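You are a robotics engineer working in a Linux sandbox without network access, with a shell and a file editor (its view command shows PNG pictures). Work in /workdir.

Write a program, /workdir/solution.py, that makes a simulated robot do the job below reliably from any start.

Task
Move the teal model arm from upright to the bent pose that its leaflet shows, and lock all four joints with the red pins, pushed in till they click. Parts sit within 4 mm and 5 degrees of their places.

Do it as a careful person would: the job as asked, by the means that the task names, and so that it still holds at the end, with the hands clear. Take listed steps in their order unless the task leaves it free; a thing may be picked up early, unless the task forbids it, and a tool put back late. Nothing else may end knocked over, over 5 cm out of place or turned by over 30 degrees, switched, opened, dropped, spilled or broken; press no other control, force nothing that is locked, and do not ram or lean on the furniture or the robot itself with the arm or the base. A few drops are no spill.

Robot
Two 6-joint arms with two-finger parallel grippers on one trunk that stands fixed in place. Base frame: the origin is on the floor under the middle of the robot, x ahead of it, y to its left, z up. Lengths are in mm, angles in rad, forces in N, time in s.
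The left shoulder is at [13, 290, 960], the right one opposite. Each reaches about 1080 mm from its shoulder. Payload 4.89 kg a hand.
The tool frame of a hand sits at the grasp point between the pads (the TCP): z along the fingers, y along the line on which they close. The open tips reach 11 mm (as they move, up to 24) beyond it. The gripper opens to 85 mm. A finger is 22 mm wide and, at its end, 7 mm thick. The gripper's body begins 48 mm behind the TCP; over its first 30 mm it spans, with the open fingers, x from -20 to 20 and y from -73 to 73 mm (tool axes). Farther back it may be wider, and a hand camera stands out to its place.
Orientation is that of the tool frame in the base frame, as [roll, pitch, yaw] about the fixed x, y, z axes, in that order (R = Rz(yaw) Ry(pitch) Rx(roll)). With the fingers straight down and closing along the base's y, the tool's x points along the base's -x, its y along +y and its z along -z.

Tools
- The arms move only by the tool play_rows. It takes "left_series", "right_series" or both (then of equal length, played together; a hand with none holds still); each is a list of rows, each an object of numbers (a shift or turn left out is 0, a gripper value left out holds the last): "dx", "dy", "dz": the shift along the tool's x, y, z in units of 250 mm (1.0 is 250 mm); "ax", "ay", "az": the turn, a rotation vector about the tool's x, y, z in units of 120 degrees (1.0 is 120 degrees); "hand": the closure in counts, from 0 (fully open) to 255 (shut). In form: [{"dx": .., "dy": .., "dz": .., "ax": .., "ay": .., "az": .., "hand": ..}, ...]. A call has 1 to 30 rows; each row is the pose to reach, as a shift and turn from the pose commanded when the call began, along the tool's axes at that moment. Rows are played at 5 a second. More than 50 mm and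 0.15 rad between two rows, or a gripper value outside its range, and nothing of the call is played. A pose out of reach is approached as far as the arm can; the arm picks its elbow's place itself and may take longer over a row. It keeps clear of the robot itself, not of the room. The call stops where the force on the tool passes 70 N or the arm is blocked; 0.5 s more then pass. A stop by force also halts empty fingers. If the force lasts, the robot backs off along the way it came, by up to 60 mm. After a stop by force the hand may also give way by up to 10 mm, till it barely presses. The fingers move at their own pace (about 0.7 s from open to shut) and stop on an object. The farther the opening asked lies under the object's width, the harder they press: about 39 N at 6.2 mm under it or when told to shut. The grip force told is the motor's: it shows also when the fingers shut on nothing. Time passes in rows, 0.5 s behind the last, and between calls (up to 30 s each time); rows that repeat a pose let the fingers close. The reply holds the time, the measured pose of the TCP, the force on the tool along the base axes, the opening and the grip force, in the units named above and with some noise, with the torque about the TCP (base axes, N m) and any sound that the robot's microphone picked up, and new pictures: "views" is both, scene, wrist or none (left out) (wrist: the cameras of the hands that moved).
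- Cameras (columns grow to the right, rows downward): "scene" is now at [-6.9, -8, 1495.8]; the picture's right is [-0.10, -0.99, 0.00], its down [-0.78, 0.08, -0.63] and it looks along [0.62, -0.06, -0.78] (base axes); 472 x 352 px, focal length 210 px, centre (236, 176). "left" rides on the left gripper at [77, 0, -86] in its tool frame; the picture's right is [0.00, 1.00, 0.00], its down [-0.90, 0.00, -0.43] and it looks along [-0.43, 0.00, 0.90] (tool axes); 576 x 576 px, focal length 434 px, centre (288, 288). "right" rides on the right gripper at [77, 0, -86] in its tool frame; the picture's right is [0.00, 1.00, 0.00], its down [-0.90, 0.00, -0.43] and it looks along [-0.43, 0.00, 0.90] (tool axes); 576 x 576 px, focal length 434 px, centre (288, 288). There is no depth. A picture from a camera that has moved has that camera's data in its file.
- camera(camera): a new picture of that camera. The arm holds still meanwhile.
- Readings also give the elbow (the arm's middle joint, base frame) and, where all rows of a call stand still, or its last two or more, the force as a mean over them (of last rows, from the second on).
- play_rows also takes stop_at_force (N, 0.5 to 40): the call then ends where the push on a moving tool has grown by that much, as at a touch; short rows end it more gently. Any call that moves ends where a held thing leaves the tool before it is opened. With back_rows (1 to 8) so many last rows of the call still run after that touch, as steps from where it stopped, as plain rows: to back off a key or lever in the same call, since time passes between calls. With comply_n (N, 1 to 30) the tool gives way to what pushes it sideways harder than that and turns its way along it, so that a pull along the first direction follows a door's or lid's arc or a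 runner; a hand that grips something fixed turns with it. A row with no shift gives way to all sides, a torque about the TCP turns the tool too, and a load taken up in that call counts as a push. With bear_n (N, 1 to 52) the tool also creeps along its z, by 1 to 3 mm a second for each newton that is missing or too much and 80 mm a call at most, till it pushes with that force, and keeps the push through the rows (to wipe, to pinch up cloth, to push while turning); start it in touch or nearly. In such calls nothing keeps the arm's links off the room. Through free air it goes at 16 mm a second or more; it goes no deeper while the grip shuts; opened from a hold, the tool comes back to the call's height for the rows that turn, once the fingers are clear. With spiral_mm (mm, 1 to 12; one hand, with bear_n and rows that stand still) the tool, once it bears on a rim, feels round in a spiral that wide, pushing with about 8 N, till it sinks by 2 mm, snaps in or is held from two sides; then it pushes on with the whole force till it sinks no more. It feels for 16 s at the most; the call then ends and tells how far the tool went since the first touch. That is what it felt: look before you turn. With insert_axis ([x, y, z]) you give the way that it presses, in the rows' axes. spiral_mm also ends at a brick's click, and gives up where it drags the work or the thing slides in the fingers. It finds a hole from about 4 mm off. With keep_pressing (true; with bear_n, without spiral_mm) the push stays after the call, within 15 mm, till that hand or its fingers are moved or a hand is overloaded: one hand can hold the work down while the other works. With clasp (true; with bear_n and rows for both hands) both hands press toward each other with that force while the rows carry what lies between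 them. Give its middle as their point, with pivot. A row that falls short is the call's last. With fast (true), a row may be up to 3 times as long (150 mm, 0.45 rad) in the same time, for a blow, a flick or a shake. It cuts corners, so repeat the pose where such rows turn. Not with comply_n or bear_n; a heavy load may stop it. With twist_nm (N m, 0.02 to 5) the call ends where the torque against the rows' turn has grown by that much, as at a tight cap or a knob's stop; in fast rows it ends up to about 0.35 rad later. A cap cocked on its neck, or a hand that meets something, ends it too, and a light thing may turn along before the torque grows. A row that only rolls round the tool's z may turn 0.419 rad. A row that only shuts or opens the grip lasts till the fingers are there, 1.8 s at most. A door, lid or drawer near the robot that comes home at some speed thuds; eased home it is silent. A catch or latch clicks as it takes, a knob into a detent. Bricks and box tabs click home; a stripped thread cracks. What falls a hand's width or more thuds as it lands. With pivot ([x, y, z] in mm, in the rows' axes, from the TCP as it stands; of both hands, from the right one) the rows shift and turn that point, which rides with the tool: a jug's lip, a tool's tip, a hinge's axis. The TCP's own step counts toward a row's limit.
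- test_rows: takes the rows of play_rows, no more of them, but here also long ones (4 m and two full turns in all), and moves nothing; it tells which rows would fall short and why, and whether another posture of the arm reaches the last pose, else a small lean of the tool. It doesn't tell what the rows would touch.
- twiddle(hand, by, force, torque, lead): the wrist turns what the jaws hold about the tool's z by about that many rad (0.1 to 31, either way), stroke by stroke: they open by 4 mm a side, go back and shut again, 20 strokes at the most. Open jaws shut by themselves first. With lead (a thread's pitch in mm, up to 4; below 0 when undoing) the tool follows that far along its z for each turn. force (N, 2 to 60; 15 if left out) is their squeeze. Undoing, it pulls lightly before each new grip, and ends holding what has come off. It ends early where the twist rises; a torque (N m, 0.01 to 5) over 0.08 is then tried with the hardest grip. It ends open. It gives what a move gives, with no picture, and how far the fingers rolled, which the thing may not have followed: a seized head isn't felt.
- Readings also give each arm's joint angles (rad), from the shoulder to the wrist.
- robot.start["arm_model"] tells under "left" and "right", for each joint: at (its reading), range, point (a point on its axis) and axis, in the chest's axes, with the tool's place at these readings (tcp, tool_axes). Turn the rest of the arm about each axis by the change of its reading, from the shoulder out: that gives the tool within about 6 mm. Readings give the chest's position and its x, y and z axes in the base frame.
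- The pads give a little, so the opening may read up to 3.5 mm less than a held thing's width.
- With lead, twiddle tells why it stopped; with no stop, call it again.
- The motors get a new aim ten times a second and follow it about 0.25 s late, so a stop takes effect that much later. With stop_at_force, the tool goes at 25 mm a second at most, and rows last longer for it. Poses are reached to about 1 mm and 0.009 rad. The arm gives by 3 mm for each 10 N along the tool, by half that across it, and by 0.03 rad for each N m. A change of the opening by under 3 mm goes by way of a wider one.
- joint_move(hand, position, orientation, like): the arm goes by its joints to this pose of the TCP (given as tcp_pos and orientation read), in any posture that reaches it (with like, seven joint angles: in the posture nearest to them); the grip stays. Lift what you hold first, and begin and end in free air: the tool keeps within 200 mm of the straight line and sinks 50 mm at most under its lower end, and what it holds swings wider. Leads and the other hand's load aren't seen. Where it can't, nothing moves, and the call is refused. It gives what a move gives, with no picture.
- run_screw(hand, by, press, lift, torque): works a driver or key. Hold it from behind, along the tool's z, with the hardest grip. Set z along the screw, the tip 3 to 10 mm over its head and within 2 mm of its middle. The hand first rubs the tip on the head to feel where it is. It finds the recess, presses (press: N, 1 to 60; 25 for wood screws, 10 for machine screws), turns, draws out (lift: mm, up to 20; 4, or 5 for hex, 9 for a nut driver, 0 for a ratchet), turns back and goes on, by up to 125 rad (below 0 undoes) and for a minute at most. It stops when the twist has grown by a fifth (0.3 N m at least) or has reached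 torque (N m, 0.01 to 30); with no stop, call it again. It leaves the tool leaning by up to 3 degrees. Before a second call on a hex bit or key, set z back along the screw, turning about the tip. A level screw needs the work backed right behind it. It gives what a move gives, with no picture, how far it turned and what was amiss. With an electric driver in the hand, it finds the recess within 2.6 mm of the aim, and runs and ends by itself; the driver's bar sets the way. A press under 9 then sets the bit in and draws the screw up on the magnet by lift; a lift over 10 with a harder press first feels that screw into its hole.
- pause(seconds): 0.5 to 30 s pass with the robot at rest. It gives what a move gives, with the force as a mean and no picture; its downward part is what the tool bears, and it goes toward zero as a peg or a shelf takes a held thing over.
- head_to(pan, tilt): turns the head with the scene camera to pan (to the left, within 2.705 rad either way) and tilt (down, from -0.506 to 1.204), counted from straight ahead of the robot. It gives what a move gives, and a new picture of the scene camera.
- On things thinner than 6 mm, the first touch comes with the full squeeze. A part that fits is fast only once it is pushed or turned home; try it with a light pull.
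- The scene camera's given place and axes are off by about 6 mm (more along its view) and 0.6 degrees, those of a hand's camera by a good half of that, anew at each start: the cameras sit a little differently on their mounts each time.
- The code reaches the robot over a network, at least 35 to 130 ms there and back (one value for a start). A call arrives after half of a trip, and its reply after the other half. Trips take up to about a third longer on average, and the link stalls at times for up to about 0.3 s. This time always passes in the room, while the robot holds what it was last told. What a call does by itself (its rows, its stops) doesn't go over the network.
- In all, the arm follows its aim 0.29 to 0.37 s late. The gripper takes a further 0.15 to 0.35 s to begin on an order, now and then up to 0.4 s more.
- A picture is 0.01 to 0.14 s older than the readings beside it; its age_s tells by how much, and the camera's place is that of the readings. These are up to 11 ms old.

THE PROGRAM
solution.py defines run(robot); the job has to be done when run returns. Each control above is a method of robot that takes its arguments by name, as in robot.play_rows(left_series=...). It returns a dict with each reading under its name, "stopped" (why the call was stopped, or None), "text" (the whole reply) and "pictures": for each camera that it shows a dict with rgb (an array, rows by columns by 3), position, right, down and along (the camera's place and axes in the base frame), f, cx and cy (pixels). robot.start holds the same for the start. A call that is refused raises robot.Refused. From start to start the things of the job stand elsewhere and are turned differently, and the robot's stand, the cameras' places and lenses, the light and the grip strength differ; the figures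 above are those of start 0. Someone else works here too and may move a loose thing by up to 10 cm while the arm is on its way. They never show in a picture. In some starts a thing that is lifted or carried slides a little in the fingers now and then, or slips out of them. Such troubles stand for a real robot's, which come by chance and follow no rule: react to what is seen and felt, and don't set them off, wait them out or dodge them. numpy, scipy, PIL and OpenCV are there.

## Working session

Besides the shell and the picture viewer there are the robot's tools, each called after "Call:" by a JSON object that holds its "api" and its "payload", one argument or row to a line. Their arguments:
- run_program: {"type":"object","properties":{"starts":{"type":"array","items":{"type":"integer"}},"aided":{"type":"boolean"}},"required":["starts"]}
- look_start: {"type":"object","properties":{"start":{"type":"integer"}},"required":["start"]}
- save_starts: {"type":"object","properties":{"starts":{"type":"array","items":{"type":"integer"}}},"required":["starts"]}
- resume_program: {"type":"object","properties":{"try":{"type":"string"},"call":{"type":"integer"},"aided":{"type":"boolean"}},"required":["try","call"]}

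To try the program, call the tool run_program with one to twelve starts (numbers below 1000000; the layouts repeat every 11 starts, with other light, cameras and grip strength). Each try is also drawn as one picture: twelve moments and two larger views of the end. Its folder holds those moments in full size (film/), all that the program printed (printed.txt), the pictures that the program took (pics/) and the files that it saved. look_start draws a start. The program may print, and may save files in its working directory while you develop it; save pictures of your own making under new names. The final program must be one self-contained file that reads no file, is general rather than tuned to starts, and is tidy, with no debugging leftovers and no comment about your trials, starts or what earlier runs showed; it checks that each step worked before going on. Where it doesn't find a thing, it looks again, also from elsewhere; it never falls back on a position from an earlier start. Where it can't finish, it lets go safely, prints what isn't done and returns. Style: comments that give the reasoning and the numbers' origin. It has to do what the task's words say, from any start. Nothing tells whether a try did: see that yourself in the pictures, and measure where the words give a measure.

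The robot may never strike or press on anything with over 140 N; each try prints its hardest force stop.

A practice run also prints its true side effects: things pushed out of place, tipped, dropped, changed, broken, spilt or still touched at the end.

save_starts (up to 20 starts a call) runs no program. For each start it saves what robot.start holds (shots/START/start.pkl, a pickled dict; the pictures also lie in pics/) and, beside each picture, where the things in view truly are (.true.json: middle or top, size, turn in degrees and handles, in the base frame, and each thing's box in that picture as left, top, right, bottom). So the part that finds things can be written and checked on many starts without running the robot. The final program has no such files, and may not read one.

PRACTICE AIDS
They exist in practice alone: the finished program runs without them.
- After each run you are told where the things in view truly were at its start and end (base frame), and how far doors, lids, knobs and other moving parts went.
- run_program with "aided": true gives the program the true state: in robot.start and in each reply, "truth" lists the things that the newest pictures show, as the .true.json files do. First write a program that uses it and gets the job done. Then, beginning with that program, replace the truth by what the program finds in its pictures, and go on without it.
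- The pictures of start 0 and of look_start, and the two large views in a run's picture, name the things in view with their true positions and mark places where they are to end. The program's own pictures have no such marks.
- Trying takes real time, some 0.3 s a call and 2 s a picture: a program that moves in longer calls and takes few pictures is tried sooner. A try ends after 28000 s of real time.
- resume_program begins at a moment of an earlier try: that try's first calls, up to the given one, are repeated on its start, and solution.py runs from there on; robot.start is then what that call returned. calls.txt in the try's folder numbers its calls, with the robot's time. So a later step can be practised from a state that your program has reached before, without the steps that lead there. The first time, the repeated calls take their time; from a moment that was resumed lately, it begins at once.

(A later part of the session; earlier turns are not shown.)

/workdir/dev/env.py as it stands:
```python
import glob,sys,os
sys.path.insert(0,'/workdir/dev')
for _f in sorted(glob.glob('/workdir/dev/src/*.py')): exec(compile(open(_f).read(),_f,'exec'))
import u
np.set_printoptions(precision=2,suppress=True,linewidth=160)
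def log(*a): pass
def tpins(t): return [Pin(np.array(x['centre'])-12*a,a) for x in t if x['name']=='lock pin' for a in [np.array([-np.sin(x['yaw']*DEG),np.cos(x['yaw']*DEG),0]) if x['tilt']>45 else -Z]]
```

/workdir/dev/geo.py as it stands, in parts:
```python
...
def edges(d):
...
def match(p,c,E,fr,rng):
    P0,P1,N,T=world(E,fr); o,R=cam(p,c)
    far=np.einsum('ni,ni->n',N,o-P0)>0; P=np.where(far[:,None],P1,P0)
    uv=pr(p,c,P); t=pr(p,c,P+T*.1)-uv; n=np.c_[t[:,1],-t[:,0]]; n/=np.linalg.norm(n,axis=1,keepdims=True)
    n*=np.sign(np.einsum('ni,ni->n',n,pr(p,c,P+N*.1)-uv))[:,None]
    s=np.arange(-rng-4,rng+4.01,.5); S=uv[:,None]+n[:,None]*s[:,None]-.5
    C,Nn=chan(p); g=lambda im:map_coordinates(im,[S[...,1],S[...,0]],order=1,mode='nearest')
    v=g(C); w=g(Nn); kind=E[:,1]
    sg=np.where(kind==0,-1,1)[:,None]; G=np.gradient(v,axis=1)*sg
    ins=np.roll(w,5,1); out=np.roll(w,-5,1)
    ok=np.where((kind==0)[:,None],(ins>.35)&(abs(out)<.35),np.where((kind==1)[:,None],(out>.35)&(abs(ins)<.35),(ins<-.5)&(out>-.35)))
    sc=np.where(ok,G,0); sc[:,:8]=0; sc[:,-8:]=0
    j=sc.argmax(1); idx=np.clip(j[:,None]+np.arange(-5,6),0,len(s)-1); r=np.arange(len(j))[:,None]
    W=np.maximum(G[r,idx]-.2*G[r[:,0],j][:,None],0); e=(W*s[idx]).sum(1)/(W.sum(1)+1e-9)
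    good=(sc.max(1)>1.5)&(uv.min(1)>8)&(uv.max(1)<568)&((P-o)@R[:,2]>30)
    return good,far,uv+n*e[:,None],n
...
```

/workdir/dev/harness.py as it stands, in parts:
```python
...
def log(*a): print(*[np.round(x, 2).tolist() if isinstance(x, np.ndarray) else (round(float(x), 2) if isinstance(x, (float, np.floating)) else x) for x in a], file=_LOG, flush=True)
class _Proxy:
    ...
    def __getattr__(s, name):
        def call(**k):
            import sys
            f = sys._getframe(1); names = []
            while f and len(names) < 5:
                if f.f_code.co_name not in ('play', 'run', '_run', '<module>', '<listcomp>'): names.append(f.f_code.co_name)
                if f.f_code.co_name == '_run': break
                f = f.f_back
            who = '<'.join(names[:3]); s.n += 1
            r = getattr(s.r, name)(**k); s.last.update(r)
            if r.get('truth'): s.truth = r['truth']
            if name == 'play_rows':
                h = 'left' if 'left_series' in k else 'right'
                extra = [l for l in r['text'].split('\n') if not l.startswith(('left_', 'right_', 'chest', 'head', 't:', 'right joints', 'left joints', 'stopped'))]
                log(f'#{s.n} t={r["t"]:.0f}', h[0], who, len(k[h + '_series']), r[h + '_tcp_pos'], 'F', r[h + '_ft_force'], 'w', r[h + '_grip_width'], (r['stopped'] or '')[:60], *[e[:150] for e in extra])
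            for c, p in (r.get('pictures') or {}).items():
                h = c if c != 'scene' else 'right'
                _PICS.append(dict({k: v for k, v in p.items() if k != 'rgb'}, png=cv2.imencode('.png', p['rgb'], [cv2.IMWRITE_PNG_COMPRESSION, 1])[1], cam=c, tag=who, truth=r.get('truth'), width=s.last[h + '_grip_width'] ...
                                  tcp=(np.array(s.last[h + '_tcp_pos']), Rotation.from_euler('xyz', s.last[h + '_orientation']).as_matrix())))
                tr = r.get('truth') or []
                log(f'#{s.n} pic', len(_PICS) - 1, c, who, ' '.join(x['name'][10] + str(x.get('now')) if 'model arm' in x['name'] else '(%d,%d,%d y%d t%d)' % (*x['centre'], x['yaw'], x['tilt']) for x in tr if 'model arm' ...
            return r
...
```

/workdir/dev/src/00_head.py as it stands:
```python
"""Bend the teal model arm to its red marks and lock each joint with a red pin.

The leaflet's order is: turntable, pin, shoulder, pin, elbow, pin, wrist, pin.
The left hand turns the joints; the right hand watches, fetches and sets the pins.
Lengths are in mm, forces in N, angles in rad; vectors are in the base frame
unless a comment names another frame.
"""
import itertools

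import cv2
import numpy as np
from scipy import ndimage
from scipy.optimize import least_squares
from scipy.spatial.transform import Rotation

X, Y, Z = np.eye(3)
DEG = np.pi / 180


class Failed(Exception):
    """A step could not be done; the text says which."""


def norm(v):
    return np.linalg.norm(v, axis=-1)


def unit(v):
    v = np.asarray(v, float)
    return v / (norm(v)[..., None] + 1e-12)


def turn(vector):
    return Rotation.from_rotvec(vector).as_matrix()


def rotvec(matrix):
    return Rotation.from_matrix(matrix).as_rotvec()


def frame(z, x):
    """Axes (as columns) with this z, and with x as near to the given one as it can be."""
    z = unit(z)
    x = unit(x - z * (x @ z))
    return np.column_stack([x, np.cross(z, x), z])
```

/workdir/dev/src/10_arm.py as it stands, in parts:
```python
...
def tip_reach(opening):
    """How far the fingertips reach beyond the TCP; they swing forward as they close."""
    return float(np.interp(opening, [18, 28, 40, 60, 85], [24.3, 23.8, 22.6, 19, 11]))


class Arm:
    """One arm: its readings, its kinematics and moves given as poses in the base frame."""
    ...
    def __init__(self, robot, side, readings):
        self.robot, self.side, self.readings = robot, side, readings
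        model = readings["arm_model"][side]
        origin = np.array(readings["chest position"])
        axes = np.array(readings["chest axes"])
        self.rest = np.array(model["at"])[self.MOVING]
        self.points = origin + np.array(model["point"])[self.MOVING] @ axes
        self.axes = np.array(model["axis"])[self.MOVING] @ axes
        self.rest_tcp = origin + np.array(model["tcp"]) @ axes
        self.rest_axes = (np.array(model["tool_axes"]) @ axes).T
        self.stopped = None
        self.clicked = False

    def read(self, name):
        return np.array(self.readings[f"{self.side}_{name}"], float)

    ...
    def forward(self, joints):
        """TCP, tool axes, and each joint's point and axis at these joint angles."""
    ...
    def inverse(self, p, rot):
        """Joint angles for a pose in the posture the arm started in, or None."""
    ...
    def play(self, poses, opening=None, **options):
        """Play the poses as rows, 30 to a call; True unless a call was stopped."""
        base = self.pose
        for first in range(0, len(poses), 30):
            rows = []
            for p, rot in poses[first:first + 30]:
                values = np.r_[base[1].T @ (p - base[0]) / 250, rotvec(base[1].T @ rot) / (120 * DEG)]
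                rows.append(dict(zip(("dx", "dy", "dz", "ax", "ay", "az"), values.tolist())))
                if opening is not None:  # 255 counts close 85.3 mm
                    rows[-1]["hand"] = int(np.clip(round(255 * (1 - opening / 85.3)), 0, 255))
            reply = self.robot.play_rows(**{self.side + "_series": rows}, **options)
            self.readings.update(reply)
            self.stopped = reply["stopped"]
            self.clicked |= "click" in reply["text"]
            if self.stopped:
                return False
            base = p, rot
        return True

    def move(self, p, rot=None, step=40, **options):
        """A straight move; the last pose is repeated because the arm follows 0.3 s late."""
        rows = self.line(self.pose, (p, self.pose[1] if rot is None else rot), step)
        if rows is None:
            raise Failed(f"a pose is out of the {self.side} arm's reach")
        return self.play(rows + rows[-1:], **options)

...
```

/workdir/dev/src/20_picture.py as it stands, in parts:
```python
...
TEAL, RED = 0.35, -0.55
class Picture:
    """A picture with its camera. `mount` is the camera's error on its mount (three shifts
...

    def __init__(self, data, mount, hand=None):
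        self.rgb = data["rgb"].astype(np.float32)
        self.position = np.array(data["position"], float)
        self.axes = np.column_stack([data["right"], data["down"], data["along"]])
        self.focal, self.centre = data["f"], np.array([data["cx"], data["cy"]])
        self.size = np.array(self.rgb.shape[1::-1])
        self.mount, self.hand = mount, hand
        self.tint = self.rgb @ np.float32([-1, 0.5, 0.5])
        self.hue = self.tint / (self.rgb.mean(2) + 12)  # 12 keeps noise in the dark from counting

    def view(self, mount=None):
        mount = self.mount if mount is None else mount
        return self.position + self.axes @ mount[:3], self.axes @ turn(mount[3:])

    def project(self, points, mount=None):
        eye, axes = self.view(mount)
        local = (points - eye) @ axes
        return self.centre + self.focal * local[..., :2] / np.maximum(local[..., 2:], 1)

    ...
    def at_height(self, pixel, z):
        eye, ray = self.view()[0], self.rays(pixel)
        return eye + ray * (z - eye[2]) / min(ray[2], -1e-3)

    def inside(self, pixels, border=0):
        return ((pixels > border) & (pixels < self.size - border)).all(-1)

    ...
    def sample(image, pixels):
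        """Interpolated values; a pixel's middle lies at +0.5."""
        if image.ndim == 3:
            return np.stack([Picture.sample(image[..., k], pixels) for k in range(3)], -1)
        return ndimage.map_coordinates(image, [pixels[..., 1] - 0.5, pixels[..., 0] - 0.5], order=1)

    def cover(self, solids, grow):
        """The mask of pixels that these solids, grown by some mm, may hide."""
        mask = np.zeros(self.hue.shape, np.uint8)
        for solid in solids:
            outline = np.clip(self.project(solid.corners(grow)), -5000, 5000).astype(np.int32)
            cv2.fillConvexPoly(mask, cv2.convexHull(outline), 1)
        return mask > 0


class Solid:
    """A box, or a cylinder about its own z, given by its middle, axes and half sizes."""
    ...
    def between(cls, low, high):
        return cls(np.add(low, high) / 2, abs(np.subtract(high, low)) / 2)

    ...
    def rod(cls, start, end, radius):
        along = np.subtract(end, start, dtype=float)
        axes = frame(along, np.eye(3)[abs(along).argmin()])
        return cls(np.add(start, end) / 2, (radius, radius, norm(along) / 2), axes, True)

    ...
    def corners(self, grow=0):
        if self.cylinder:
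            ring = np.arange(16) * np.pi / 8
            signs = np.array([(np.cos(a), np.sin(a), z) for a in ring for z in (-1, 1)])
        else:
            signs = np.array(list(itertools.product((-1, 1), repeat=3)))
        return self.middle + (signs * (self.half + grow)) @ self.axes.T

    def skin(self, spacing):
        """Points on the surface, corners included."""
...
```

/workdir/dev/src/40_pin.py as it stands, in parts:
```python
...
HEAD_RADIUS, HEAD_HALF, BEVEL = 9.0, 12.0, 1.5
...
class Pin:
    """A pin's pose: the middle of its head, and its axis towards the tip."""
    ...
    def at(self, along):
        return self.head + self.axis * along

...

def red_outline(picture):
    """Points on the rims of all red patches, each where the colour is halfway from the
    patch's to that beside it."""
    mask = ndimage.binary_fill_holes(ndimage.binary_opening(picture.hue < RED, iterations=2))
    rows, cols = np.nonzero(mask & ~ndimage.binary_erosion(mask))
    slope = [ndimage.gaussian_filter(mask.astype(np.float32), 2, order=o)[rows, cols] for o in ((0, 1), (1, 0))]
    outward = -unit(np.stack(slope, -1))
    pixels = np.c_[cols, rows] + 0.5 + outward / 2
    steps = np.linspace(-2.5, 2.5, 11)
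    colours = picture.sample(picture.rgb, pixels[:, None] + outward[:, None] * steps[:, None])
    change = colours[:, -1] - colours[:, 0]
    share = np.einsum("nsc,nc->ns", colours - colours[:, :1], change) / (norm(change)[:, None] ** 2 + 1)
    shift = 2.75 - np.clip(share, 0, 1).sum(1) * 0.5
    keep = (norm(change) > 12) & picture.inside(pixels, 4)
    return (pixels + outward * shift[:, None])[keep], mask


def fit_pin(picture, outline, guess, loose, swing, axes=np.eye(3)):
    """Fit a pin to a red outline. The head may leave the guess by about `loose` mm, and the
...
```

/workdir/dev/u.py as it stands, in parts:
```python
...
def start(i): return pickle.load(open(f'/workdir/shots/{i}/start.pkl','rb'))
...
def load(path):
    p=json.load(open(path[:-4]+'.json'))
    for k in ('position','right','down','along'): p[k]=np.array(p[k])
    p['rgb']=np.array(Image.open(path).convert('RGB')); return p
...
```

View /workdir/pics/a.png

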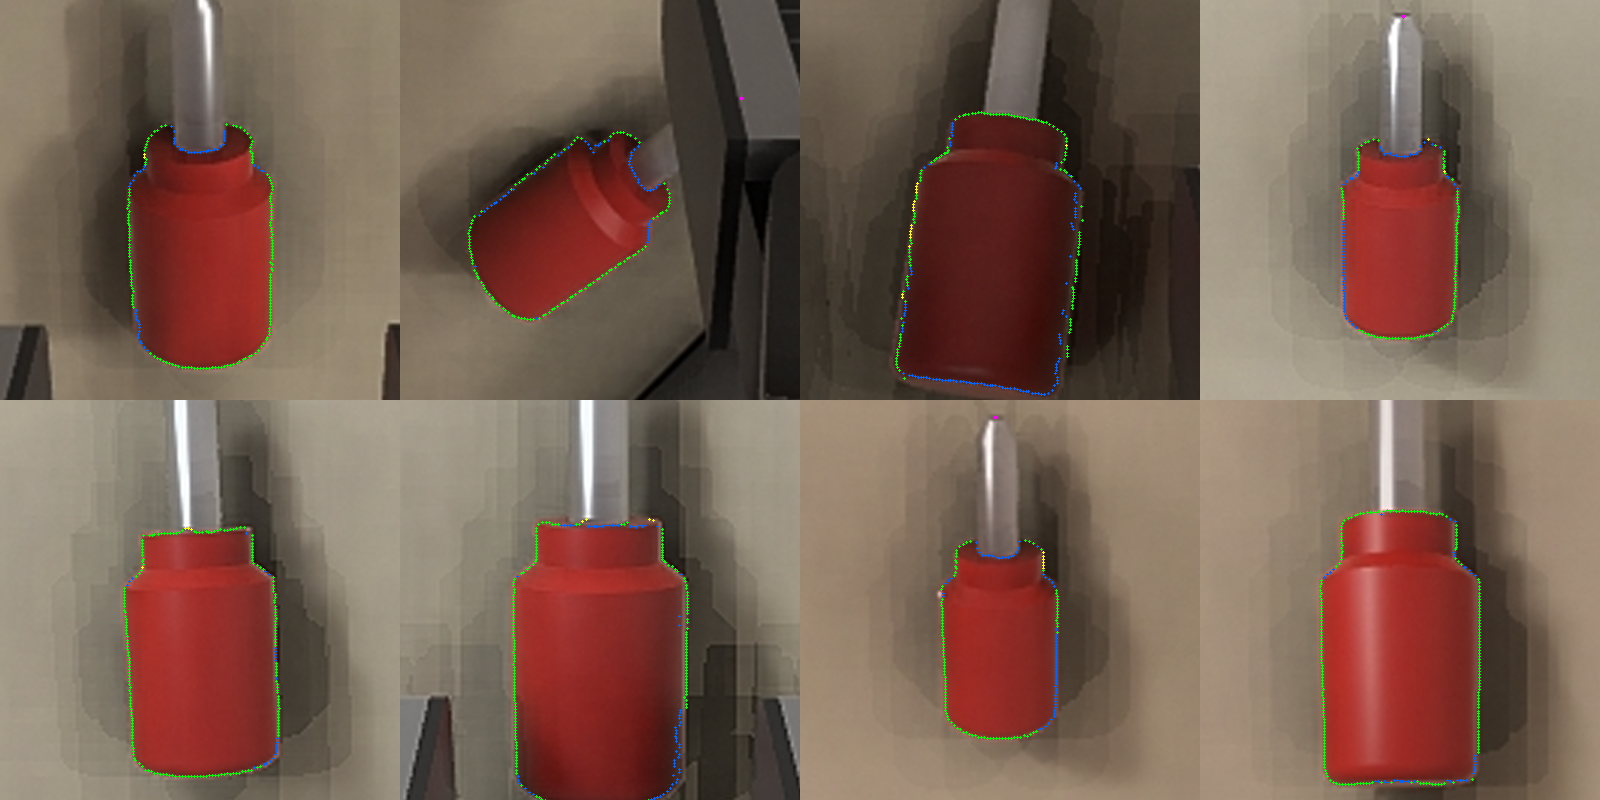

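```bash
cd /workdir/dev/src; cat > 30_model.py <<'E'

# ---------------------------------------------------------------- the model arm

# Its frame stands on the table under the turntable's axis, x to its back, y to its left.
# Parts: 0 base, 1 turntable, 2 upper link, 3 forearm, 4 hand. A link's frame lies on its
# pivot and mid-plane, z along it. All sizes were measured in the hand cameras' pictures.
JOINTS = ("turntable", "shoulder", "elbow", "wrist")
BENT = np.array([0, 35, 75, 70]) * DEG  # where the leaflet's red marks are
RANGES = np.array([(-20, 65), (-15, 55), (-15, 95), (-15, 90)]) * DEG
PIVOTS = np.array([(11, 0, 88), (-10, 0, 86), (-10, 0, 82)], float)  # each in the part before
PLATE_HALF, PLATE_TOP = 70, 8
DRUM_RADIUS, DISC_BOTTOM, DISC_TOP = 55, 39, 47.5
DISC_BUSH = np.array([-34, -31.5, 50.0])  # the middle of each bush's mouth
LINK_BUSH = np.array([-7, 0, 24.0])
BUSH_RADIUS, HUB_RADIUS, HUB_FACE = 7.5, 10.5, -6
LINK_HALF, LINK_FACE = 16, -4
DIAL_RADIUS, DIAL_FACE = 36, 6
MARK_HALF, MARK_FROM, MARK_TO = 1.75, 27, 35.4


def model_edges():
    """Points on the model's coloured edges. Each row: part; kind (0 teal inside, 1 teal
    outside, 2 red inside); the point on the near and on the far rim; the outward normal;
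    the tangent."""
    rows = []

    def add(part, kind, axes, near, far, points, normals):
        axes = np.array(axes)
        for point, normal in zip(points @ axes[:2], normals @ axes[:2]):
            rows.append((part, kind, *(point + near * axes[2]), *(point + far * axes[2]),
                         *normal, *np.cross(axes[2], normal)))

    def arc(middle, radius, count, first=0, last=360):
        angles = (first + (last - first) * (np.arange(count) + 0.5) / count) * DEG
        normals = np.c_[np.cos(angles), np.sin(angles)]
        return middle + radius * normals, normals

    def sides(start, end, half, count):
        along = unit(np.subtract(end, start))
        normals = np.repeat([(along[1], -along[0]), (-along[1], along[0])], count, 0)
        return np.tile(np.linspace(start, end, count), (2, 1)) + half * normals, normals

    front, top = (Y, Z, X), (X, Y, Z)
    for k, pivot in enumerate(PIVOTS):
        add(2 + k, 0, front, LINK_FACE, -LINK_FACE, *sides((0, 2), (0, 28), LINK_HALF, 10))
        for first in (180, 305):
            add(2 + k, 0, front, LINK_FACE, -LINK_FACE, *arc(0, LINK_HALF, 4, first, first + 55))
        add(2 + k, 1, front, LINK_FACE, LINK_BUSH[0], *arc(LINK_BUSH[1:], BUSH_RADIUS, 20))
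        add(2 + k, 1, front, LINK_FACE, HUB_FACE, *arc(0, HUB_RADIUS, 20))
        out = -np.array([np.sin(BENT[k + 1]), np.cos(BENT[k + 1])])
        face = pivot[0] + DIAL_FACE
        add(1 + k, 2, front, face, face,
            *sides(pivot[1:] + out * (MARK_FROM + 2), pivot[1:] + out * (MARK_TO - 2), MARK_HALF, 3))
    add(1, 0, top, DISC_TOP, DISC_BOTTOM, *arc(0, DRUM_RADIUS, 60))
    add(1, 1, top, DISC_TOP, DISC_BUSH[2], *arc(DISC_BUSH[:2], BUSH_RADIUS, 20))
    add(1, 2, top, DISC_TOP, DISC_TOP, *sides((-44, 0), (-53, 0), MARK_HALF, 5))
    add(0, 2, front, -DRUM_RADIUS - 0.7, -DRUM_RADIUS - 0.7, *sides((0, 30), (0, 36), MARK_HALF, 5))
    return np.array(rows)


def model_solids():
    """The model's bulk, part by part, for keeping clear of it."""
    def dial(pivot):
        return Solid.rod(pivot + X * DIAL_FACE, pivot + X * (DIAL_FACE + 8), DIAL_RADIUS)

    def link(length):
        return [Solid.between((LINK_FACE, -LINK_HALF, -20), (-LINK_FACE, LINK_HALF, length)),
                Solid.between((-9, -7, -30), (4, 7, 31))]  # pointer, hub bolt and bush

    bolts = [Solid.rod((x, y, 0), (x, y, 14), 6) for x in (-58, 58) for y in (-58, 58)]
    return [[Solid.between((-PLATE_HALF, -PLATE_HALF, 0), (PLATE_HALF, PLATE_HALF, PLATE_TOP)), *bolts],
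            [Solid.rod((0, 0, 0), Z * DISC_TOP, DRUM_RADIUS + 0.5),
             Solid.between((15, -33, DISC_TOP), (33, 33, 88)), dial(PIVOTS[0])],
            [*link(55), dial(PIVOTS[1])],
            [*link(55), dial(PIVOTS[2])],
            [*link(43), Solid.between((-7, -27, 43), (7, 27, 58)), Solid.between((-5, -22, 58), (5, 22, 90))]]


class Model:
    """Where the model stands and how it is bent, estimated together with the hand cameras'
    mounts. The state: x, y, z, yaw; four joint angles; the right mount; the left mount."""

    MOUNTS = {"right": slice(8, 14), "left": slice(14, 20)}

    def __init__(self):
        self.state = np.zeros(20)
        mount = [3, 3, 3, 0.007, 0.007, 0.007]  # as the robot's description gives them
        self.covariance = np.diag(np.square([20, 20, 20, 0.3, 0.3, 0.03, 0.03, 0.03] + mount + mount))
        self.edges, self.parts = model_edges(), model_solids()
        self.pinned = []

    @property
    def angles(self):
        return self.state[4:8]

    @property
    def table(self):
        return self.state[2]

    def frames(self, state=None):
        state = self.state if state is None else state
        turns = turn(np.array([Z * state[3], Z * state[4], -X * state[5], -X * state[6], -X * state[7]]))
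        origins, axes = [state[:3].copy()] * 2, [turns[0], turns[0] @ turns[1]]
        for pivot, bend in zip(PIVOTS, turns[2:]):
            origins.append(origins[-1] + axes[-1] @ pivot)
            axes.append(axes[-1] @ bend)
        return np.array(origins), np.array(axes)

    def point(self, local, part=0):
        origins, axes = self.frames()
        return origins[part] + axes[part] @ local

    def direction(self, local, part=0):
        return self.frames()[1][part] @ local

    def seat(self, joint):
        """The pose of a pin that is home in this joint's bush, its collar on the mouth."""
        mouth, inward = (LINK_BUSH, X) if joint else (DISC_BUSH, -Z)
        return Pin(self.point(mouth - inward * COLLAR_END, joint + 1), self.direction(inward, joint + 1))

    def solids(self):
        placed = [s.placed(o, r) for part, o, r in zip(self.parts, *self.frames()) for s in part]
        return placed + [s for joint in self.pinned for s in self.seat(joint).solids()[:2]]

    def placed_edges(self, state):
        """Near points, far points, normals and tangents of the edges in the base frame."""
        origins, axes = (v[self.edges[:, 0].astype(int)] for v in self.frames(state))
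        near, far, normal, tangent = np.einsum("nij,nkj->kni", axes, self.edges[:, 2:].reshape(-1, 4, 3))
        return origins + near, origins + far, normal, tangent

    def agreement(self, state, pictures, parts):
        """A coarse score: the edges of these parts have their colours 1.5 mm to either side."""
        near, _, normal, _ = self.placed_edges(state)
        use = np.isin(self.edges[:, 0], parts)
        kind, score = self.edges[use, 1], 0
        for picture in pictures:
            inner, outer = (picture.sample(picture.hue, picture.project((near + normal * s)[use])) for s in (-1.5, 1.5))
            score += np.select([kind == 0, kind == 1], [(inner > TEAL) & (outer < TEAL), (outer > TEAL) & (inner < TEAL)],
                               (inner < RED) & (outer > RED)).sum()
        return score

    def scan(self, pictures, step, values, parts):
        """Move the state along `step` by the value that agrees best with the pictures."""
        scores = [self.agreement(self.state + step * v, pictures, parts) for v in values]
        scores = ndimage.gaussian_filter1d(np.array(scores, float), 1) - 1e-3 * abs(values)
        self.state += step * values[scores.argmax()]

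    def rough_fit(self, pictures):
        """Place the upright model so that its teal faces fall on teal, from any heading."""
        disc = self.edges[(self.edges[:, 0] == 1) & (self.edges[:, 1] == 0), 2:5]
        disc = disc[disc[:, 0] < 10] * (0.93, 0.93, 1)  # the links hide the back of the disc
        pivots = np.cumsum(PIVOTS, 0)
        links = [p + (LINK_FACE, y, z) for p in pivots for y in (-13, 13) for z in range(-5, 40, 8)]
        points = np.r_[disc, links]
        gaps = [ndimage.distance_transform_edt(p.hue < TEAL) for p in pictures]

        def off_teal(x):
            placed = x[:3] + points @ turn(Z * x[3]).T
            misses = [p.sample(gap, p.project(placed)) for p, gap in zip(pictures, gaps)]
            return np.concatenate(misses + [(x[:3] - self.state[:3]) / 5])

        fits = [least_squares(off_teal, np.r_[self.state[:3], heading], loss="soft_l1", f_scale=3,
                              x_scale=(1, 1, 1, 0.02), max_nfev=40)
                for heading in np.arange(-60, 101, 20) * DEG]
        best = min(fits, key=lambda fit: fit.cost).x
        self.state[:5] = *best[:3], 0, best[3]

    def match(self, picture, state, reach):
        """Find each edge point's edge within `reach` px along its normal in the picture."""
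        near, far, normal, tangent = self.placed_edges(state)
        mount = state[self.MOUNTS[picture.hand]]
        eye, axes = picture.view(mount)
        use_far = (np.einsum("ni,ni->n", normal, eye - near) > 0) == (self.edges[:, 1] != 1)
        points = np.where(use_far[:, None], far, near)
        pixels = picture.project(points, mount)
        across = unit(picture.project(points + tangent * 0.1, mount) - pixels)[:, ::-1] * (1, -1)
        across *= np.sign(np.einsum("ni,ni->n", across, picture.project(points + normal * 0.1, mount) - pixels))[:, None]
        steps = np.arange(-reach - 4, reach + 4.1, 0.5)
        line = pixels[:, None] + across[:, None] * steps[:, None]
        kind = self.edges[:, 1:2]
        slope = np.gradient(picture.sample(picture.tint, line), axis=1) * np.where(kind == 0, -1, 1)
        hue = picture.sample(picture.hue, line)
        inner, outer = np.roll(hue, 5, 1), np.roll(hue, -5, 1)
        fitting = np.select([kind == 0, kind == 1], [(inner > TEAL) & (abs(outer) < TEAL), (outer > TEAL) & (abs(inner) < TEAL)],
                            (inner < RED) & (outer > -TEAL))
        strength = np.where(fitting & (abs(steps) <= reach), slope, 0)
        # The edge lies at the centroid of the slope's peak.
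        window = np.clip(strength.argmax(1)[:, None] + np.arange(-5, 6), 0, len(steps) - 1)
        peak = np.maximum(np.take_along_axis(slope, window, 1) - 0.2 * strength.max(1)[:, None], 0)
        shift = (peak * steps[window]).sum(1) / (peak.sum(1) + 1e-9)
        found = (strength.max(1) > 1.5) & picture.inside(pixels, 8) & ((points - eye) @ axes[:, 2] > 30)
        return found, use_far, pixels + across * shift[:, None], across

    def update(self, pictures, reaches=(6, 3, 2)):
        """Refine the state by the pictures' edges, as a Kalman filter would. Returns for each
        part how many edge points agree to within a pixel."""
        # Each picture's own pose may be off too: 0.2 mm and 0.7 mrad.
        jitter = np.tile([0.2] * 3 + [0.0007] * 3, len(pictures))
        prior = np.r_[self.state, 0 * jitter]
        known = np.diag(np.r_[np.zeros(20), jitter ** -2])
        known[:20, :20] = np.linalg.inv(self.covariance)

        def residuals(x):
            near, far = self.placed_edges(x)[:2]
            values = []
            for picture, own, (found, use_far, seen, across) in zip(pictures, x[20:].reshape(-1, 6), matches):
                pixels = picture.project(np.where(use_far[:, None], far, near), x[self.MOUNTS[picture.hand]] + own)
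                values.append(np.einsum("ni,ni->n", pixels - seen, across)[found])
            return np.concatenate(values)

        x = prior.copy()
        for reach in reaches:
            matches = [self.match(picture, x, reach) for picture in pictures]
            for _ in range(4):
                off = residuals(x)
                jac = np.stack([residuals(x + d) - off for d in np.eye(len(x)) * 1e-5], 1) / 1e-5
                # An edge is good to 0.8 px, counting its neighbours' shared error.
                weight = 1 / 0.8 ** 2 / (1 + (off / (0.3 * reach)) ** 2)
                information = jac.T @ (jac * weight[:, None]) + known
                x -= np.linalg.solve(information, jac.T @ (weight * off) + known @ (x - prior))
        self.state[:] = x[:20]
        self.covariance = np.linalg.inv(information)[:20, :20]
        parts = np.concatenate([self.edges[m[0], 0] for m in matches]).astype(int)
        return np.bincount(parts[abs(residuals(x)) < 1], minlength=5)

    def loosen(self, spreads):
        """The joints may have moved by about this much since the last picture."""
        self.covariance[4:8, 4:8] += np.diag(np.square(spreads) * np.ones(4))


def teal_spot(picture):
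    """The pixel in the middle of the widest teal patch, which is the turntable, or None.
    The robot's blue caps and green labels differ from teal in blue against green."""
    green, blue = picture.rgb[..., 1], picture.rgb[..., 2]
    mask = (picture.hue > TEAL) & (abs(blue - green) < 0.085 * (blue + green) + 2)
    depth = ndimage.distance_transform_edt(ndimage.binary_closing(mask))
    row, col = np.unravel_index(depth.argmax(), depth.shape)
    # A disc of 55 mm, half hidden and a metre away, still is 15 mrad deep.
    return np.array([col, row]) + 0.5 if depth.max() > 0.015 * picture.focal else None

E
cd ..; cat > t4.py <<'E'
from env import *
for i in range(11):
    S=u.start(i); pic=Picture(S['pictures']['scene'],np.zeros(6)); s=teal_spot(pic)
    g,b=pic.rgb[...,1],pic.rgb[...,2]
    if s is None: print(i,None); continue
    k=int(s[1]),int(s[0])
    mask = (pic.hue > TEAL) & (abs(b - g) < 0.085 * (b + g) + 2); d=ndimage.distance_transform_edt(ndimage.binary_closing(mask))
    d2=d.copy(); d2[k[0]-12:k[0]+12,k[1]-12:k[1]+12]=0
    R=Picture(S['pictures']['right'],np.zeros(6)); tb=R.project(np.array([[x,y,720.] for x in range(480,780,20) for y in range(-560,-320,20)])); tb=tb[R.inside(tb,5)]
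    print(i,pic.at_height(s,767),pic.rgb[k],round(d.max(),1),round(d2.max(),1),np.median(R.sample(R.rgb,tb),0),np.median(R.sample(R.hue,tb)).round(2))
E
python t4.py
```

```text
0 [637.95  -1.02 767.  ] [34. 84. 87.] 6.0 1.0 [161.04 143.37 118.33] -0.2
1 [607.69  -9.06 767.  ] [25. 67. 70.] 5.7 4.0 [144.07 128.74 111.88] -0.17
2 [629.45 -13.18 767.  ] [30. 73. 74.] 5.4 1.0 [142.15 127.89 106.88] -0.18
3 [ 121.36 -620.16  767.  ] [ 95. 135. 156.] 12.0 11.4 [126.61 111.86  92.72] -0.2
4 [534.69 832.1  767.  ] [ 93. 136. 160.] 31.8 26.6 [155.69 138.01 115.63] -0.19
5 [ 1364.   -2259.22   767.  ] [107. 150. 179.] 8.5 8.1 [163.32 154.6  136.19] -0.11
6 [633.21  12.56 767.  ] [37. 89. 96.] 6.1 2.2 [167.82 146.   122.91] -0.21
7 [649.67   0.25 767.  ] [ 35.  95. 105.] 7.1 3.6 [168.91 157.14 136.38] -0.13
8 [623.55  -6.58 767.  ] [28. 66. 67.] 7.0 1.0 [111.7  98.9  80.9] -0.2
9 [634.59  -3.47 767.  ] [29. 71. 70.] 6.3 1.0 [148.38 133.74 109.35] -0.19
10 [  83.77 -615.63  767.  ] [105. 147. 176.] 14.8 9.4 [145.94 130.35 112.97] -0.17
```

```bash
cd /workdir/dev/src; python - <<'E'
s=open('30_model.py').read()
s=s.replace('''    The robot's blue caps and green labels differ from teal in blue against green."""
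    green, blue = picture.rgb[..., 1], picture.rgb[..., 2]
    mask = (picture.hue > TEAL) & (abs(blue - green) < 0.085 * (blue + green) + 2)
''','''    Teal has little red and as much blue as green, unlike the robot's caps or a green label."""
    red, green, blue = np.moveaxis(picture.rgb, 2, 0)
    mask = (picture.hue > TEAL) & (red < 0.58 * green) & (abs(blue - green) < 0.085 * (blue + green) + 1)
''')
open('30_model.py','w').write(s)
s=open('40_pin.py').read()
s=s[:s.index('def red_outline')]+'''def fit_pin(pictures, guess, loose, swing, axes=np.eye(3)):
    """Fit a pin to the red outlines. The head may leave the guess by about `loose` mm, and
    the axis by about `swing` rad, along each of the given axes. The result's `match` is the
    share of its rim that was found, in the picture with the least."""
    views = []
    for picture in pictures:
        eye, rays = picture.view()[0], picture.rays(picture.red_outline)
        rays = rays[norm(np.cross(rays, guess.at(2) - eye)) < 27]
        if len(rays) < 20:
            return Pin(guess.head, guess.axis)
        views.append((eye, rays, norm(guess.head - eye) / picture.focal))

    def pose(x):
        return Pin(guess.head + axes @ (x[:3] * loose), guess.axis + axes @ (x[3:] * swing))

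    def misses(x):
        return np.concatenate([pose(x).miss(eye, rays[::len(rays) // 100 + 1]) for eye, rays, _ in views])

    x = np.zeros(6)
    for scale in (3, 2, 2, 1.2, 1.2, 0.7, 0.7, 0.4, 0.4, 0.25, 0.25, 0.25):
        scale = max(scale, 0.6 * max(pixel for _, _, pixel in views))
        miss = misses(x)
        jac = np.stack([misses(x + d) - miss for d in np.eye(6) * 1e-3], 1) / 1e-3
        # Rims made by a finger or a neighbour lose their weight; errors of neighbouring
        # points go together, so four count as one.
        weight = 0.25 / scale ** 2 / (1 + (miss / scale / 1.5) ** 2) ** 2
        x -= np.linalg.solve(jac.T @ (jac * weight[:, None]) + np.eye(6), jac.T @ (weight * miss) + x)
    pin, shares = pose(x), []
    for eye, rays, pixel in views:
        rim = 57 + 29 * norm(np.cross(pin.axis, unit(pin.head - eye)))  # its length, end on to side on
        near = np.exp(-(pin.miss(eye, rays) / max(0.45, pixel)) ** 2).sum()
        shares.append(near * pixel * 1.1 / rim)  # rim points lie 1.1 px apart on average
    pin.match = min(shares)
    return pin


def fit_resting(pictures, guess, model):
    """Fit a pin that rests somewhere. Nearly flat on the table or the plate, it is flat on it."""
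    pin = fit_pin(pictures, guess, (4, 4, 5), (0.3, 0.3, 0.15))
    height = support(model, pin.head) + HEAD_RADIUS
    if abs(pin.axis[2]) > 0.25 or abs(pin.head[2] - height) > 6:
        return pin
    head = pictures[-1].at_height(pictures[-1].project(pin.head), height)
    flat = fit_pin(pictures, Pin(head, pin.axis * (1, 1, 0)), (3, 3, 0.3), (0.2, 0.2, 0.01))
    return flat if flat.match > 0.8 * pin.match else pin


def support(model, point):
    """The height of what lies under this point: the model's base plate, or the table."""
    local = (point - model.point(0 * Z)) @ model.frames()[1][0]
    return model.table + PLATE_TOP * (abs(local[:2]).max() < PLATE_HALF)


def find_pins(picture, model):
    """The loose pins in a picture from above."""
    depth = ndimage.distance_transform_edt(picture.red)
    depth[picture.cover([s for joint in model.pinned for s in model.seat(joint).solids()], 3)] = 0
    # Paper prints pins too, but has neither table nor plate around them.
    ground = picture.table_colour | picture.cover(model.solids()[:1], 0)
    ring = np.array([(np.cos(a), np.sin(a), 0) for a in np.arange(24) * np.pi / 12]) * 30
    pins = []
    while depth.max() > 4:
        row, col = np.unravel_index(depth.argmax(), depth.shape)
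        pixel = np.array([col, row]) + 0.5
        place = picture.at_height(pixel, model.table + HEAD_RADIUS)
        radius = picture.focal * HEAD_RADIUS / norm(place - picture.view()[0])
        around = picture.sample(ground.astype(np.float32), picture.project(place + ring)).mean()
        if 0.6 < depth.max() / radius < 1.7 and around > 0.15 and picture.inside(pixel, 1.5 * radius):
            # It lies, pointing any way; or it stands on its head, or on its tip against something.
            guesses = [Pin(place, axis) for axis in ring[::3]]
            guesses += [Pin(picture.at_height(pixel, model.table + z), axis) for z, axis in ((HEAD_HALF, Z), (40, -Z))]
            fits = [fit_pin([picture], guess, (6, 6, 5), (0.4, 0.4, 0.1)) for guess in guesses]
            best = max(fits, key=lambda fit: fit.match - 0.05 * abs(fit.axis[2]))
            pin = fit_resting([picture], best, model)
            if pin.match > 0.45 and all(norm(pin.head - other.head) > 14 for other in pins):
                pins.append(pin)
                depth[picture.cover(pin.solids(), 1)] = 0
        cv2.circle(depth, (int(col), int(row)), int(depth[row, col] + 4), 0, -1)
    return pins

'''
open('40_pin.py','w').write(s)
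s=open('20_picture.py').read()
s=s.replace('''    def cover(self, solids, grow):''','''    @cached_property
    def red(self):
        return ndimage.binary_fill_holes(ndimage.binary_opening(self.hue < RED, iterations=2))

    @cached_property
    def red_outline(self):
        """Points on the rims of the red patches, each where the colour is halfway from the
        patch's to that beside it."""
        rows, cols = np.nonzero(self.red & ~ndimage.binary_erosion(self.red))
        slope = [ndimage.gaussian_filter(self.red.astype(np.float32), 2, order=o)[rows, cols] for o in ((0, 1), (1, 0))]
        outward = -unit(np.stack(slope, -1))
        pixels = np.c_[cols, rows] + 0.5 + outward / 2
        colours = self.sample(self.rgb, pixels[:, None] + outward[:, None] * np.linspace(-2.5, 2.5, 11)[:, None])
        change = colours[:, -1] - colours[:, 0]
        share = np.einsum("nsc,nc->ns", colours - colours[:, :1], change) / (norm(change)[:, None] ** 2 + 1)
        shift = 2.75 - np.clip(share, 0, 1).sum(1) * 0.5
        return (pixels + outward * shift[:, None])[(norm(change) > 12) & self.inside(pixels, 4)]

    @cached_property
    def table_colour(self):
        """The mask of the bare table. Its beige is the picture's commonest warm colour, and
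        about 0.05 warmer than paper, steel or grey in the same light."""
        smooth = cv2.GaussianBlur(self.rgb, (0, 0), 1.2)
        warmth = (smooth[..., 0] - smooth[..., 2]) / (smooth.sum(2) + 6)
        plain = (abs(self.hue) < 0.4) & (smooth.mean(2) > 18)
        lit = warmth[plain & (smooth.mean(2) > 55)]
        return plain & (warmth > (np.percentile(lit, 70) if len(lit) else 1) - 0.027)

    def cover(self, solids, grow):''')
s=s.replace("def __init__(self, data, mount, hand=None):","def __init__(self, data, mount, hand=None, fingers=()):").replace("self.mount, self.hand = mount, hand","self.mount, self.hand, self.fingers = mount, hand, fingers")
open('20_picture.py','w').write(s)
s=open('00_head.py').read()
s=s.replace("import itertools\n","import itertools\nfrom functools import cached_property, lru_cache\n")
open('00_head.py','w').write(s)
s=open('10_arm.py').read()
s=s.replace('''self.clicked |= "click" in reply["text"]''','''self.clicked |= any(sound in reply["text"] for sound in ("click", "snap"))''').replace("        self.clicked = False\n","        self.clicked = False\n        self.load = None  # the pin in the fingers, in the tool's frame\n")
open('10_arm.py','w').write(s)
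E
cat > 50_room.py <<'E'

# ---------------------------------------------------------------- keeping clear

CAMERA_PLACE = np.array([77.0, 0, -86])  # in the tool's frame
CAMERA_AXES = frame((-0.43, 0, 0.9), X)
LINK_RADIUS = 65  # of the wrist's and the forearm's joints


def camera_pose(eye, aim, side):
    """The tool's pose with its camera at `eye`, looking at `aim`, on that side of the hand."""
    rot = frame(aim - eye, side) @ CAMERA_AXES.T
    return eye - rot @ CAMERA_PLACE, rot


def finger_solids(opening):
    """Each finger's thin end, its shank and its knuckle, in the tool's frame."""
    pad, tip = opening / 2, tip_reach(opening)
    return [Solid.between((-wide, side * pad, tip - back), (wide, side * (pad + thick), tip - front))
            for side in (-1, 1) for wide, thick, front, back in ((11, 7, 0, 7), (11, 13.5, 7, 38), (18, 33, 38, 62))]


@lru_cache(None)
def hand_points(opening):
    """Points all over the hand: fingers, linkage, motor, camera and cable box."""
    body = [Solid.between((-20, -70, -95), (20, 70, -48)), Solid.between((-20, -45, -48), (20, 45, -38)),
            Solid.rod((0, 0, -200), (0, 0, -95), 40), Solid.between((20, -16, -120), (95, 16, -84)),
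            Solid.between((-56, -20, -125), (-20, 20, -80))]
    return np.concatenate([s.skin(8) for s in finger_solids(opening)] + [s.skin(16) for s in body])


class Clutter:
    """What else stands on the table, as heights on a grid around the model: every place
    that a picture shows as something else than table, and none shows as table."""

    CELL = 2

    def __init__(self, model, pictures, pins):
        self.corner = model.state[:2] - (280, 540)
        cells = np.stack(np.mgrid[:600:self.CELL, :860:self.CELL], -1) + self.corner
        cells = np.dstack([cells, np.full(cells.shape[:2], model.table)])
        bare, other = np.zeros((2, *cells.shape[:2]), bool)
        for picture in pictures:
            known = picture.cover([*model.solids(), *picture.fingers], 3)
            known |= picture.cover([s for pin in pins for s in pin.solids()], 2.5)
            pixels = picture.project(cells)
            table = picture.sample(picture.table_colour.astype(np.float32), pixels) > 0.5
            seen = picture.inside(pixels, 2) & (picture.sample(known.astype(np.float32), pixels) < 0.5)
            bare |= seen & table
            other |= seen & ~table
        taken = ndimage.binary_opening(other & ~bare, iterations=2)
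        taken[0, 0] = True  # a distance needs something to measure to
        self.gap = ndimage.distance_transform_edt(~taken) * self.CELL - self.CELL / 2
        # Loose things are as high as the pin holder, 30 mm. Anything over 90 mm wide behind
        # the model is a leaflet or a wall, and is taken to rise at 63 degrees.
        wide = ndimage.distance_transform_edt(taken) * self.CELL > 45
        wide[0, 0] = True
        tall = (ndimage.distance_transform_edt(~wide) * self.CELL < 47) & (cells[..., 0] > model.state[0] + 60)
        self.top = model.table + np.maximum(30, 2 * ndimage.distance_transform_edt(tall) * self.CELL)

    def distance(self, points):
        index = ((points[..., :2] - self.corner) / self.CELL).T
        gap, top = (ndimage.map_coordinates(grid, index, order=1, mode="nearest") for grid in (self.gap, self.top))
        above = points[..., 2] - top
        return np.where((gap < 0) & (above < 0), -1, np.hypot(np.maximum(gap, 0), np.maximum(above, 0)))


def clearance(points, obstacles):
    return min(obstacle.distance(points).min() for obstacle in obstacles)

E
cat > 60_job.py <<'E'

# ---------------------------------------------------------------- the job

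class Job:
    def __init__(self, robot):
        self.robot = robot
        readings = dict(robot.start)
        self.left, self.right = Arm(robot, "left", readings), Arm(robot, "right", readings)
        self.model = Model()
        self.located = False
        self.clutter = []

    # ------------------------------------------------------------ moving and looking

    def obstacles(self):
        if not self.located:
            return []
        table = Solid(self.model.point(-Z * 50), (2000, 2000, 50))
        return [table, *self.model.solids(), *self.clutter]

    def room(self, arm, pose, obstacles, opening=None):
        """How far hand, wrist and forearm are from the obstacles; -1 if out of reach."""
        joints = arm.inverse(*pose)
        if joints is None:
            return -1
        if not obstacles:
            return np.inf
        points = hand_points(round(arm.opening if opening is None else opening))
        if arm.load:
            points = np.r_[points, arm.load.solids()[2].corners()]
        elbow, forearm, *wrist = arm.forward(joints)[2][2:]
        links = np.r_[np.linspace(elbow, forearm, 8), wrist]
        return min(clearance(pose[0] + points @ pose[1].T, obstacles), clearance(links, obstacles) - LINK_RADIUS)

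    def route(self, arm, goal, step):
        """Rows to a pose that keep 15 mm from everything, or as much as the ends do. It
        tries the straight line, then detours upward and towards the robot."""
        start, obstacles = arm.pose, self.obstacles()
        margin = min(15, *(self.room(arm, pose, obstacles) - 1 for pose in (start, goal)))
        for up, back in ((0, 0), (50, 0), (50, 70), (120, 0), (120, 70), (50, 140), (120, 140), (220, 70), (350, 0)):
            stops = [start, goal]
            if up:
                height = max(min(start[0][2], goal[0][2]) + up, start[0][2], goal[0][2])
                stops[1:1] = [(np.array([p[0] - back, p[1], height]), rot) for p, rot in (start, goal)]
            legs = [arm.line(a, b, step) for a, b in zip(stops, stops[1:])]
            if all(legs):
                rows = [row for leg in legs for row in leg]
                if all(self.room(arm, row, obstacles) >= margin for row in rows):
                    return rows
        return None

    def travel(self, arm, p, rot, opening=None):
        rows = self.route(arm, (p, rot), 30 if arm.load else 45)
        if rows is None:
            raise Failed(f"no clear way for the {arm.side} hand")
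        return arm.play(rows + rows[-1:] * 2, opening)

    def picture(self, arm):
        data = self.robot.camera(camera=arm.side)["pictures"][arm.side]
        fingers = [s.placed(*arm.pose) for s in finger_solids(arm.opening)]
        return Picture(data, self.model.state[Model.MOUNTS[arm.side]], arm.side, fingers)

    def look(self, arm, poses, margin=20, opening=None):
        """A picture from the first of these poses that is in reach and clear, or None."""
        obstacles = self.obstacles()
        for pose in poses:
            if self.room(arm, pose, obstacles, opening) > margin and self.route(arm, pose, 45):
                self.travel(arm, *pose, opening)
                return self.picture(arm)
        return None

    def look_at_model(self, eye, aim, side, part=0):
        """Eye, aim and camera's side in a part's frame; from farther off if it is too tight."""
        eye, aim, side = self.model.point(eye, part), self.model.point(aim, part), self.model.direction(side, part)
        poses = (camera_pose(aim + (eye - aim) * far, aim, turn(Z * roll) @ side)
                 for far in (1, 1.15, 1.3) for roll in (0, -0.5, 0.5))
        picture = self.look(self.right, poses, 35, 85)
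        if picture is None:
            raise Failed("no place from which to see the model")
        return picture

    def park_left(self):
        """High up and to the left of its own shoulder, where the right hand never comes."""
        self.travel(self.left, np.array([470.0, 350, 1080]), frame(-Z, -X))

    # ------------------------------------------------------------ finding the model

    def sight_turntable(self):
        """The turntable's place, from where the head's and the right hand's sights cross."""
        pan, tilt = self.robot.start["head pan, tilt"]
        for aside, down in ((0, 0), (0.5, 0), (-0.5, 0), (0, -0.35), (0, 0.25)):
            reply = self.robot.head_to(pan=pan + aside, tilt=min(tilt + down, 1.2))
            scene = Picture(reply["pictures"]["scene"], np.zeros(6))
            first = teal_spot(scene)
            if first is None:
                continue
            # A bench lies some 200 mm under the shoulders; the hand stays above them.
            aim = scene.at_height(first, self.robot.start["chest position"][2] - 200)
            near = self.look(self.right, [camera_pose(aim + (-190, -190, 290), aim, -Z)])
            second = teal_spot(near) if near else None
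            if second is None:
                continue
            eyes, rays = (scene.view()[0], near.view()[0]), (scene.rays(first), near.rays(second))
            reach = np.linalg.lstsq(np.c_[rays[0], -rays[1]], eyes[1] - eyes[0], rcond=None)[0]
            ends = [eye + ray * t for eye, ray, t in zip(eyes, rays, reach)]
            if norm(ends[0] - ends[1]) < 50:
                return ends[1], near
        raise Failed("the model arm was not found")

    def locate_model(self):
        """Views with the camera rolled different ways tell its mount's error from the model's place."""
        model = self.model
        place, picture = self.sight_turntable()
        model.state[:3] = place - Z * DISC_TOP
        self.located = True
        pictures = [picture, self.look_at_model((-230, 0, 290), (0, 0, 110), -Z)]
        model.rough_fit(pictures)
        pictures.append(self.look_at_model((-170, -70, 250), (0, 0, 90), -Y))
        pictures.append(self.look_at_model((-170, 0, 190), (0, 0, 70), Z))
        model.rough_fit(pictures)
        model.update(pictures, (14, 9, 5, 3))
        # The base's own red mark gives its heading; turning it leaves the turntable as it is.
        model.scan(pictures, np.eye(20)[3] - np.eye(20)[4], np.arange(-60, 60, 0.5) * DEG, [0])
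        model.covariance = Model().covariance
        found = model.update(pictures, (4, 3, 2, 2))
        log("located", model.state[:3], model.state[3:8] / DEG, model.state[8:11], model.state[11:14] / DEG, found, np.sqrt(np.diag(model.covariance))[[0, 1, 2, 8, 9, 10]])
        if (found < (8, 60, 40, 20, 0)).any():
            raise Failed("the model arm's pose could not be measured")

    def look_down(self, spot, heights):
        """A picture from straight above a spot, the hand on whichever side has room."""
        poses = (camera_pose(spot + Z * height, spot, turn(Z * heading * DEG) @ X)
                 for height in heights for heading in (-35, 0, -70, 35, 70, -110))
        return self.look(self.right, poses, 25, 85)

E
cd ..; cat > exp2.py <<'E'
def run(robot):
    J=Job(robot); J.left.move(J.left.pose[0]+(-30,60,10)); J.park_left(); J.locate_model(); m=J.model
    pins=[]; pics=[]
    for s in ((-60,-190,0),(60,-190,0)):
        p=J.look_down(m.point(s),(300,)); pics.append(p)
        for q in find_pins(p,m):
            log('pin',q.head,q.axis,q.match)
            if all(norm(q.head-o.head)>15 for o in pins): pins.append(q)
    for q in pins[:5]:
        p=J.look_down(q.head*(1,1,0)+Z*m.table,(170,210,260))
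        if p: f=fit_resting([p],q,m); log('close',f.head,f.axis,f.match)
    _pk.dump(m.state,open('state.pkl','wb'))
E
cat > build.sh <<'E'
cd /workdir/dev; cat src/*.py $1 harness.py > ../solution.py; python -m py_compile ../solution.py
E
sed -i "s/if f.f_code.co_name not in ('play', 'run', '_run', '<module>', '<listcomp>')/if f.f_code.co_name not in ('play', 'move', 'picture', 'look', '<module>', '<listcomp>', '<genexpr>')/; s/if f.f_code.co_name == '_run': break/if f.f_code.co_name == 'run': break/" harness.py; sh build.sh exp2.py; python t4.py | cut -c1-60
```

```text
0 [637.95  -1.02 767.  ] [34. 84. 87.] 6.0 1.0 [161.04 143.3
1 [607.69  -9.06 767.  ] [25. 67. 70.] 5.7 4.0 [144.07 128.7
2 [629.45 -13.18 767.  ] [30. 73. 74.] 5.4 1.0 [142.15 127.8
3 [629.45  -3.92 767.  ] [22. 64. 66.] 12.0 12.0 [126.61 111
4 [636.11 -20.11 767.  ] [35. 83. 86.] 31.8 31.8 [155.69 138
5 [645.42 -22.22 767.  ] [34. 87. 93.] 8.5 8.5 [163.32 154.6
6 [633.21  12.56 767.  ] [37. 89. 96.] 6.1 2.2 [167.82 146. 
7 [660.65  -4.5  767.  ] [ 36.  94. 103.] 7.1 3.6 [168.91 15
8 [623.55  -6.58 767.  ] [28. 66. 67.] 7.0 1.0 [111.7  98.9 
9 [634.59  -3.47 767.  ] [29. 71. 70.] 6.3 1.0 [148.38 133.7
10 [656.07  -3.18 767.  ] [32. 78. 82.] 14.8 14.8 [145.94 13
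```

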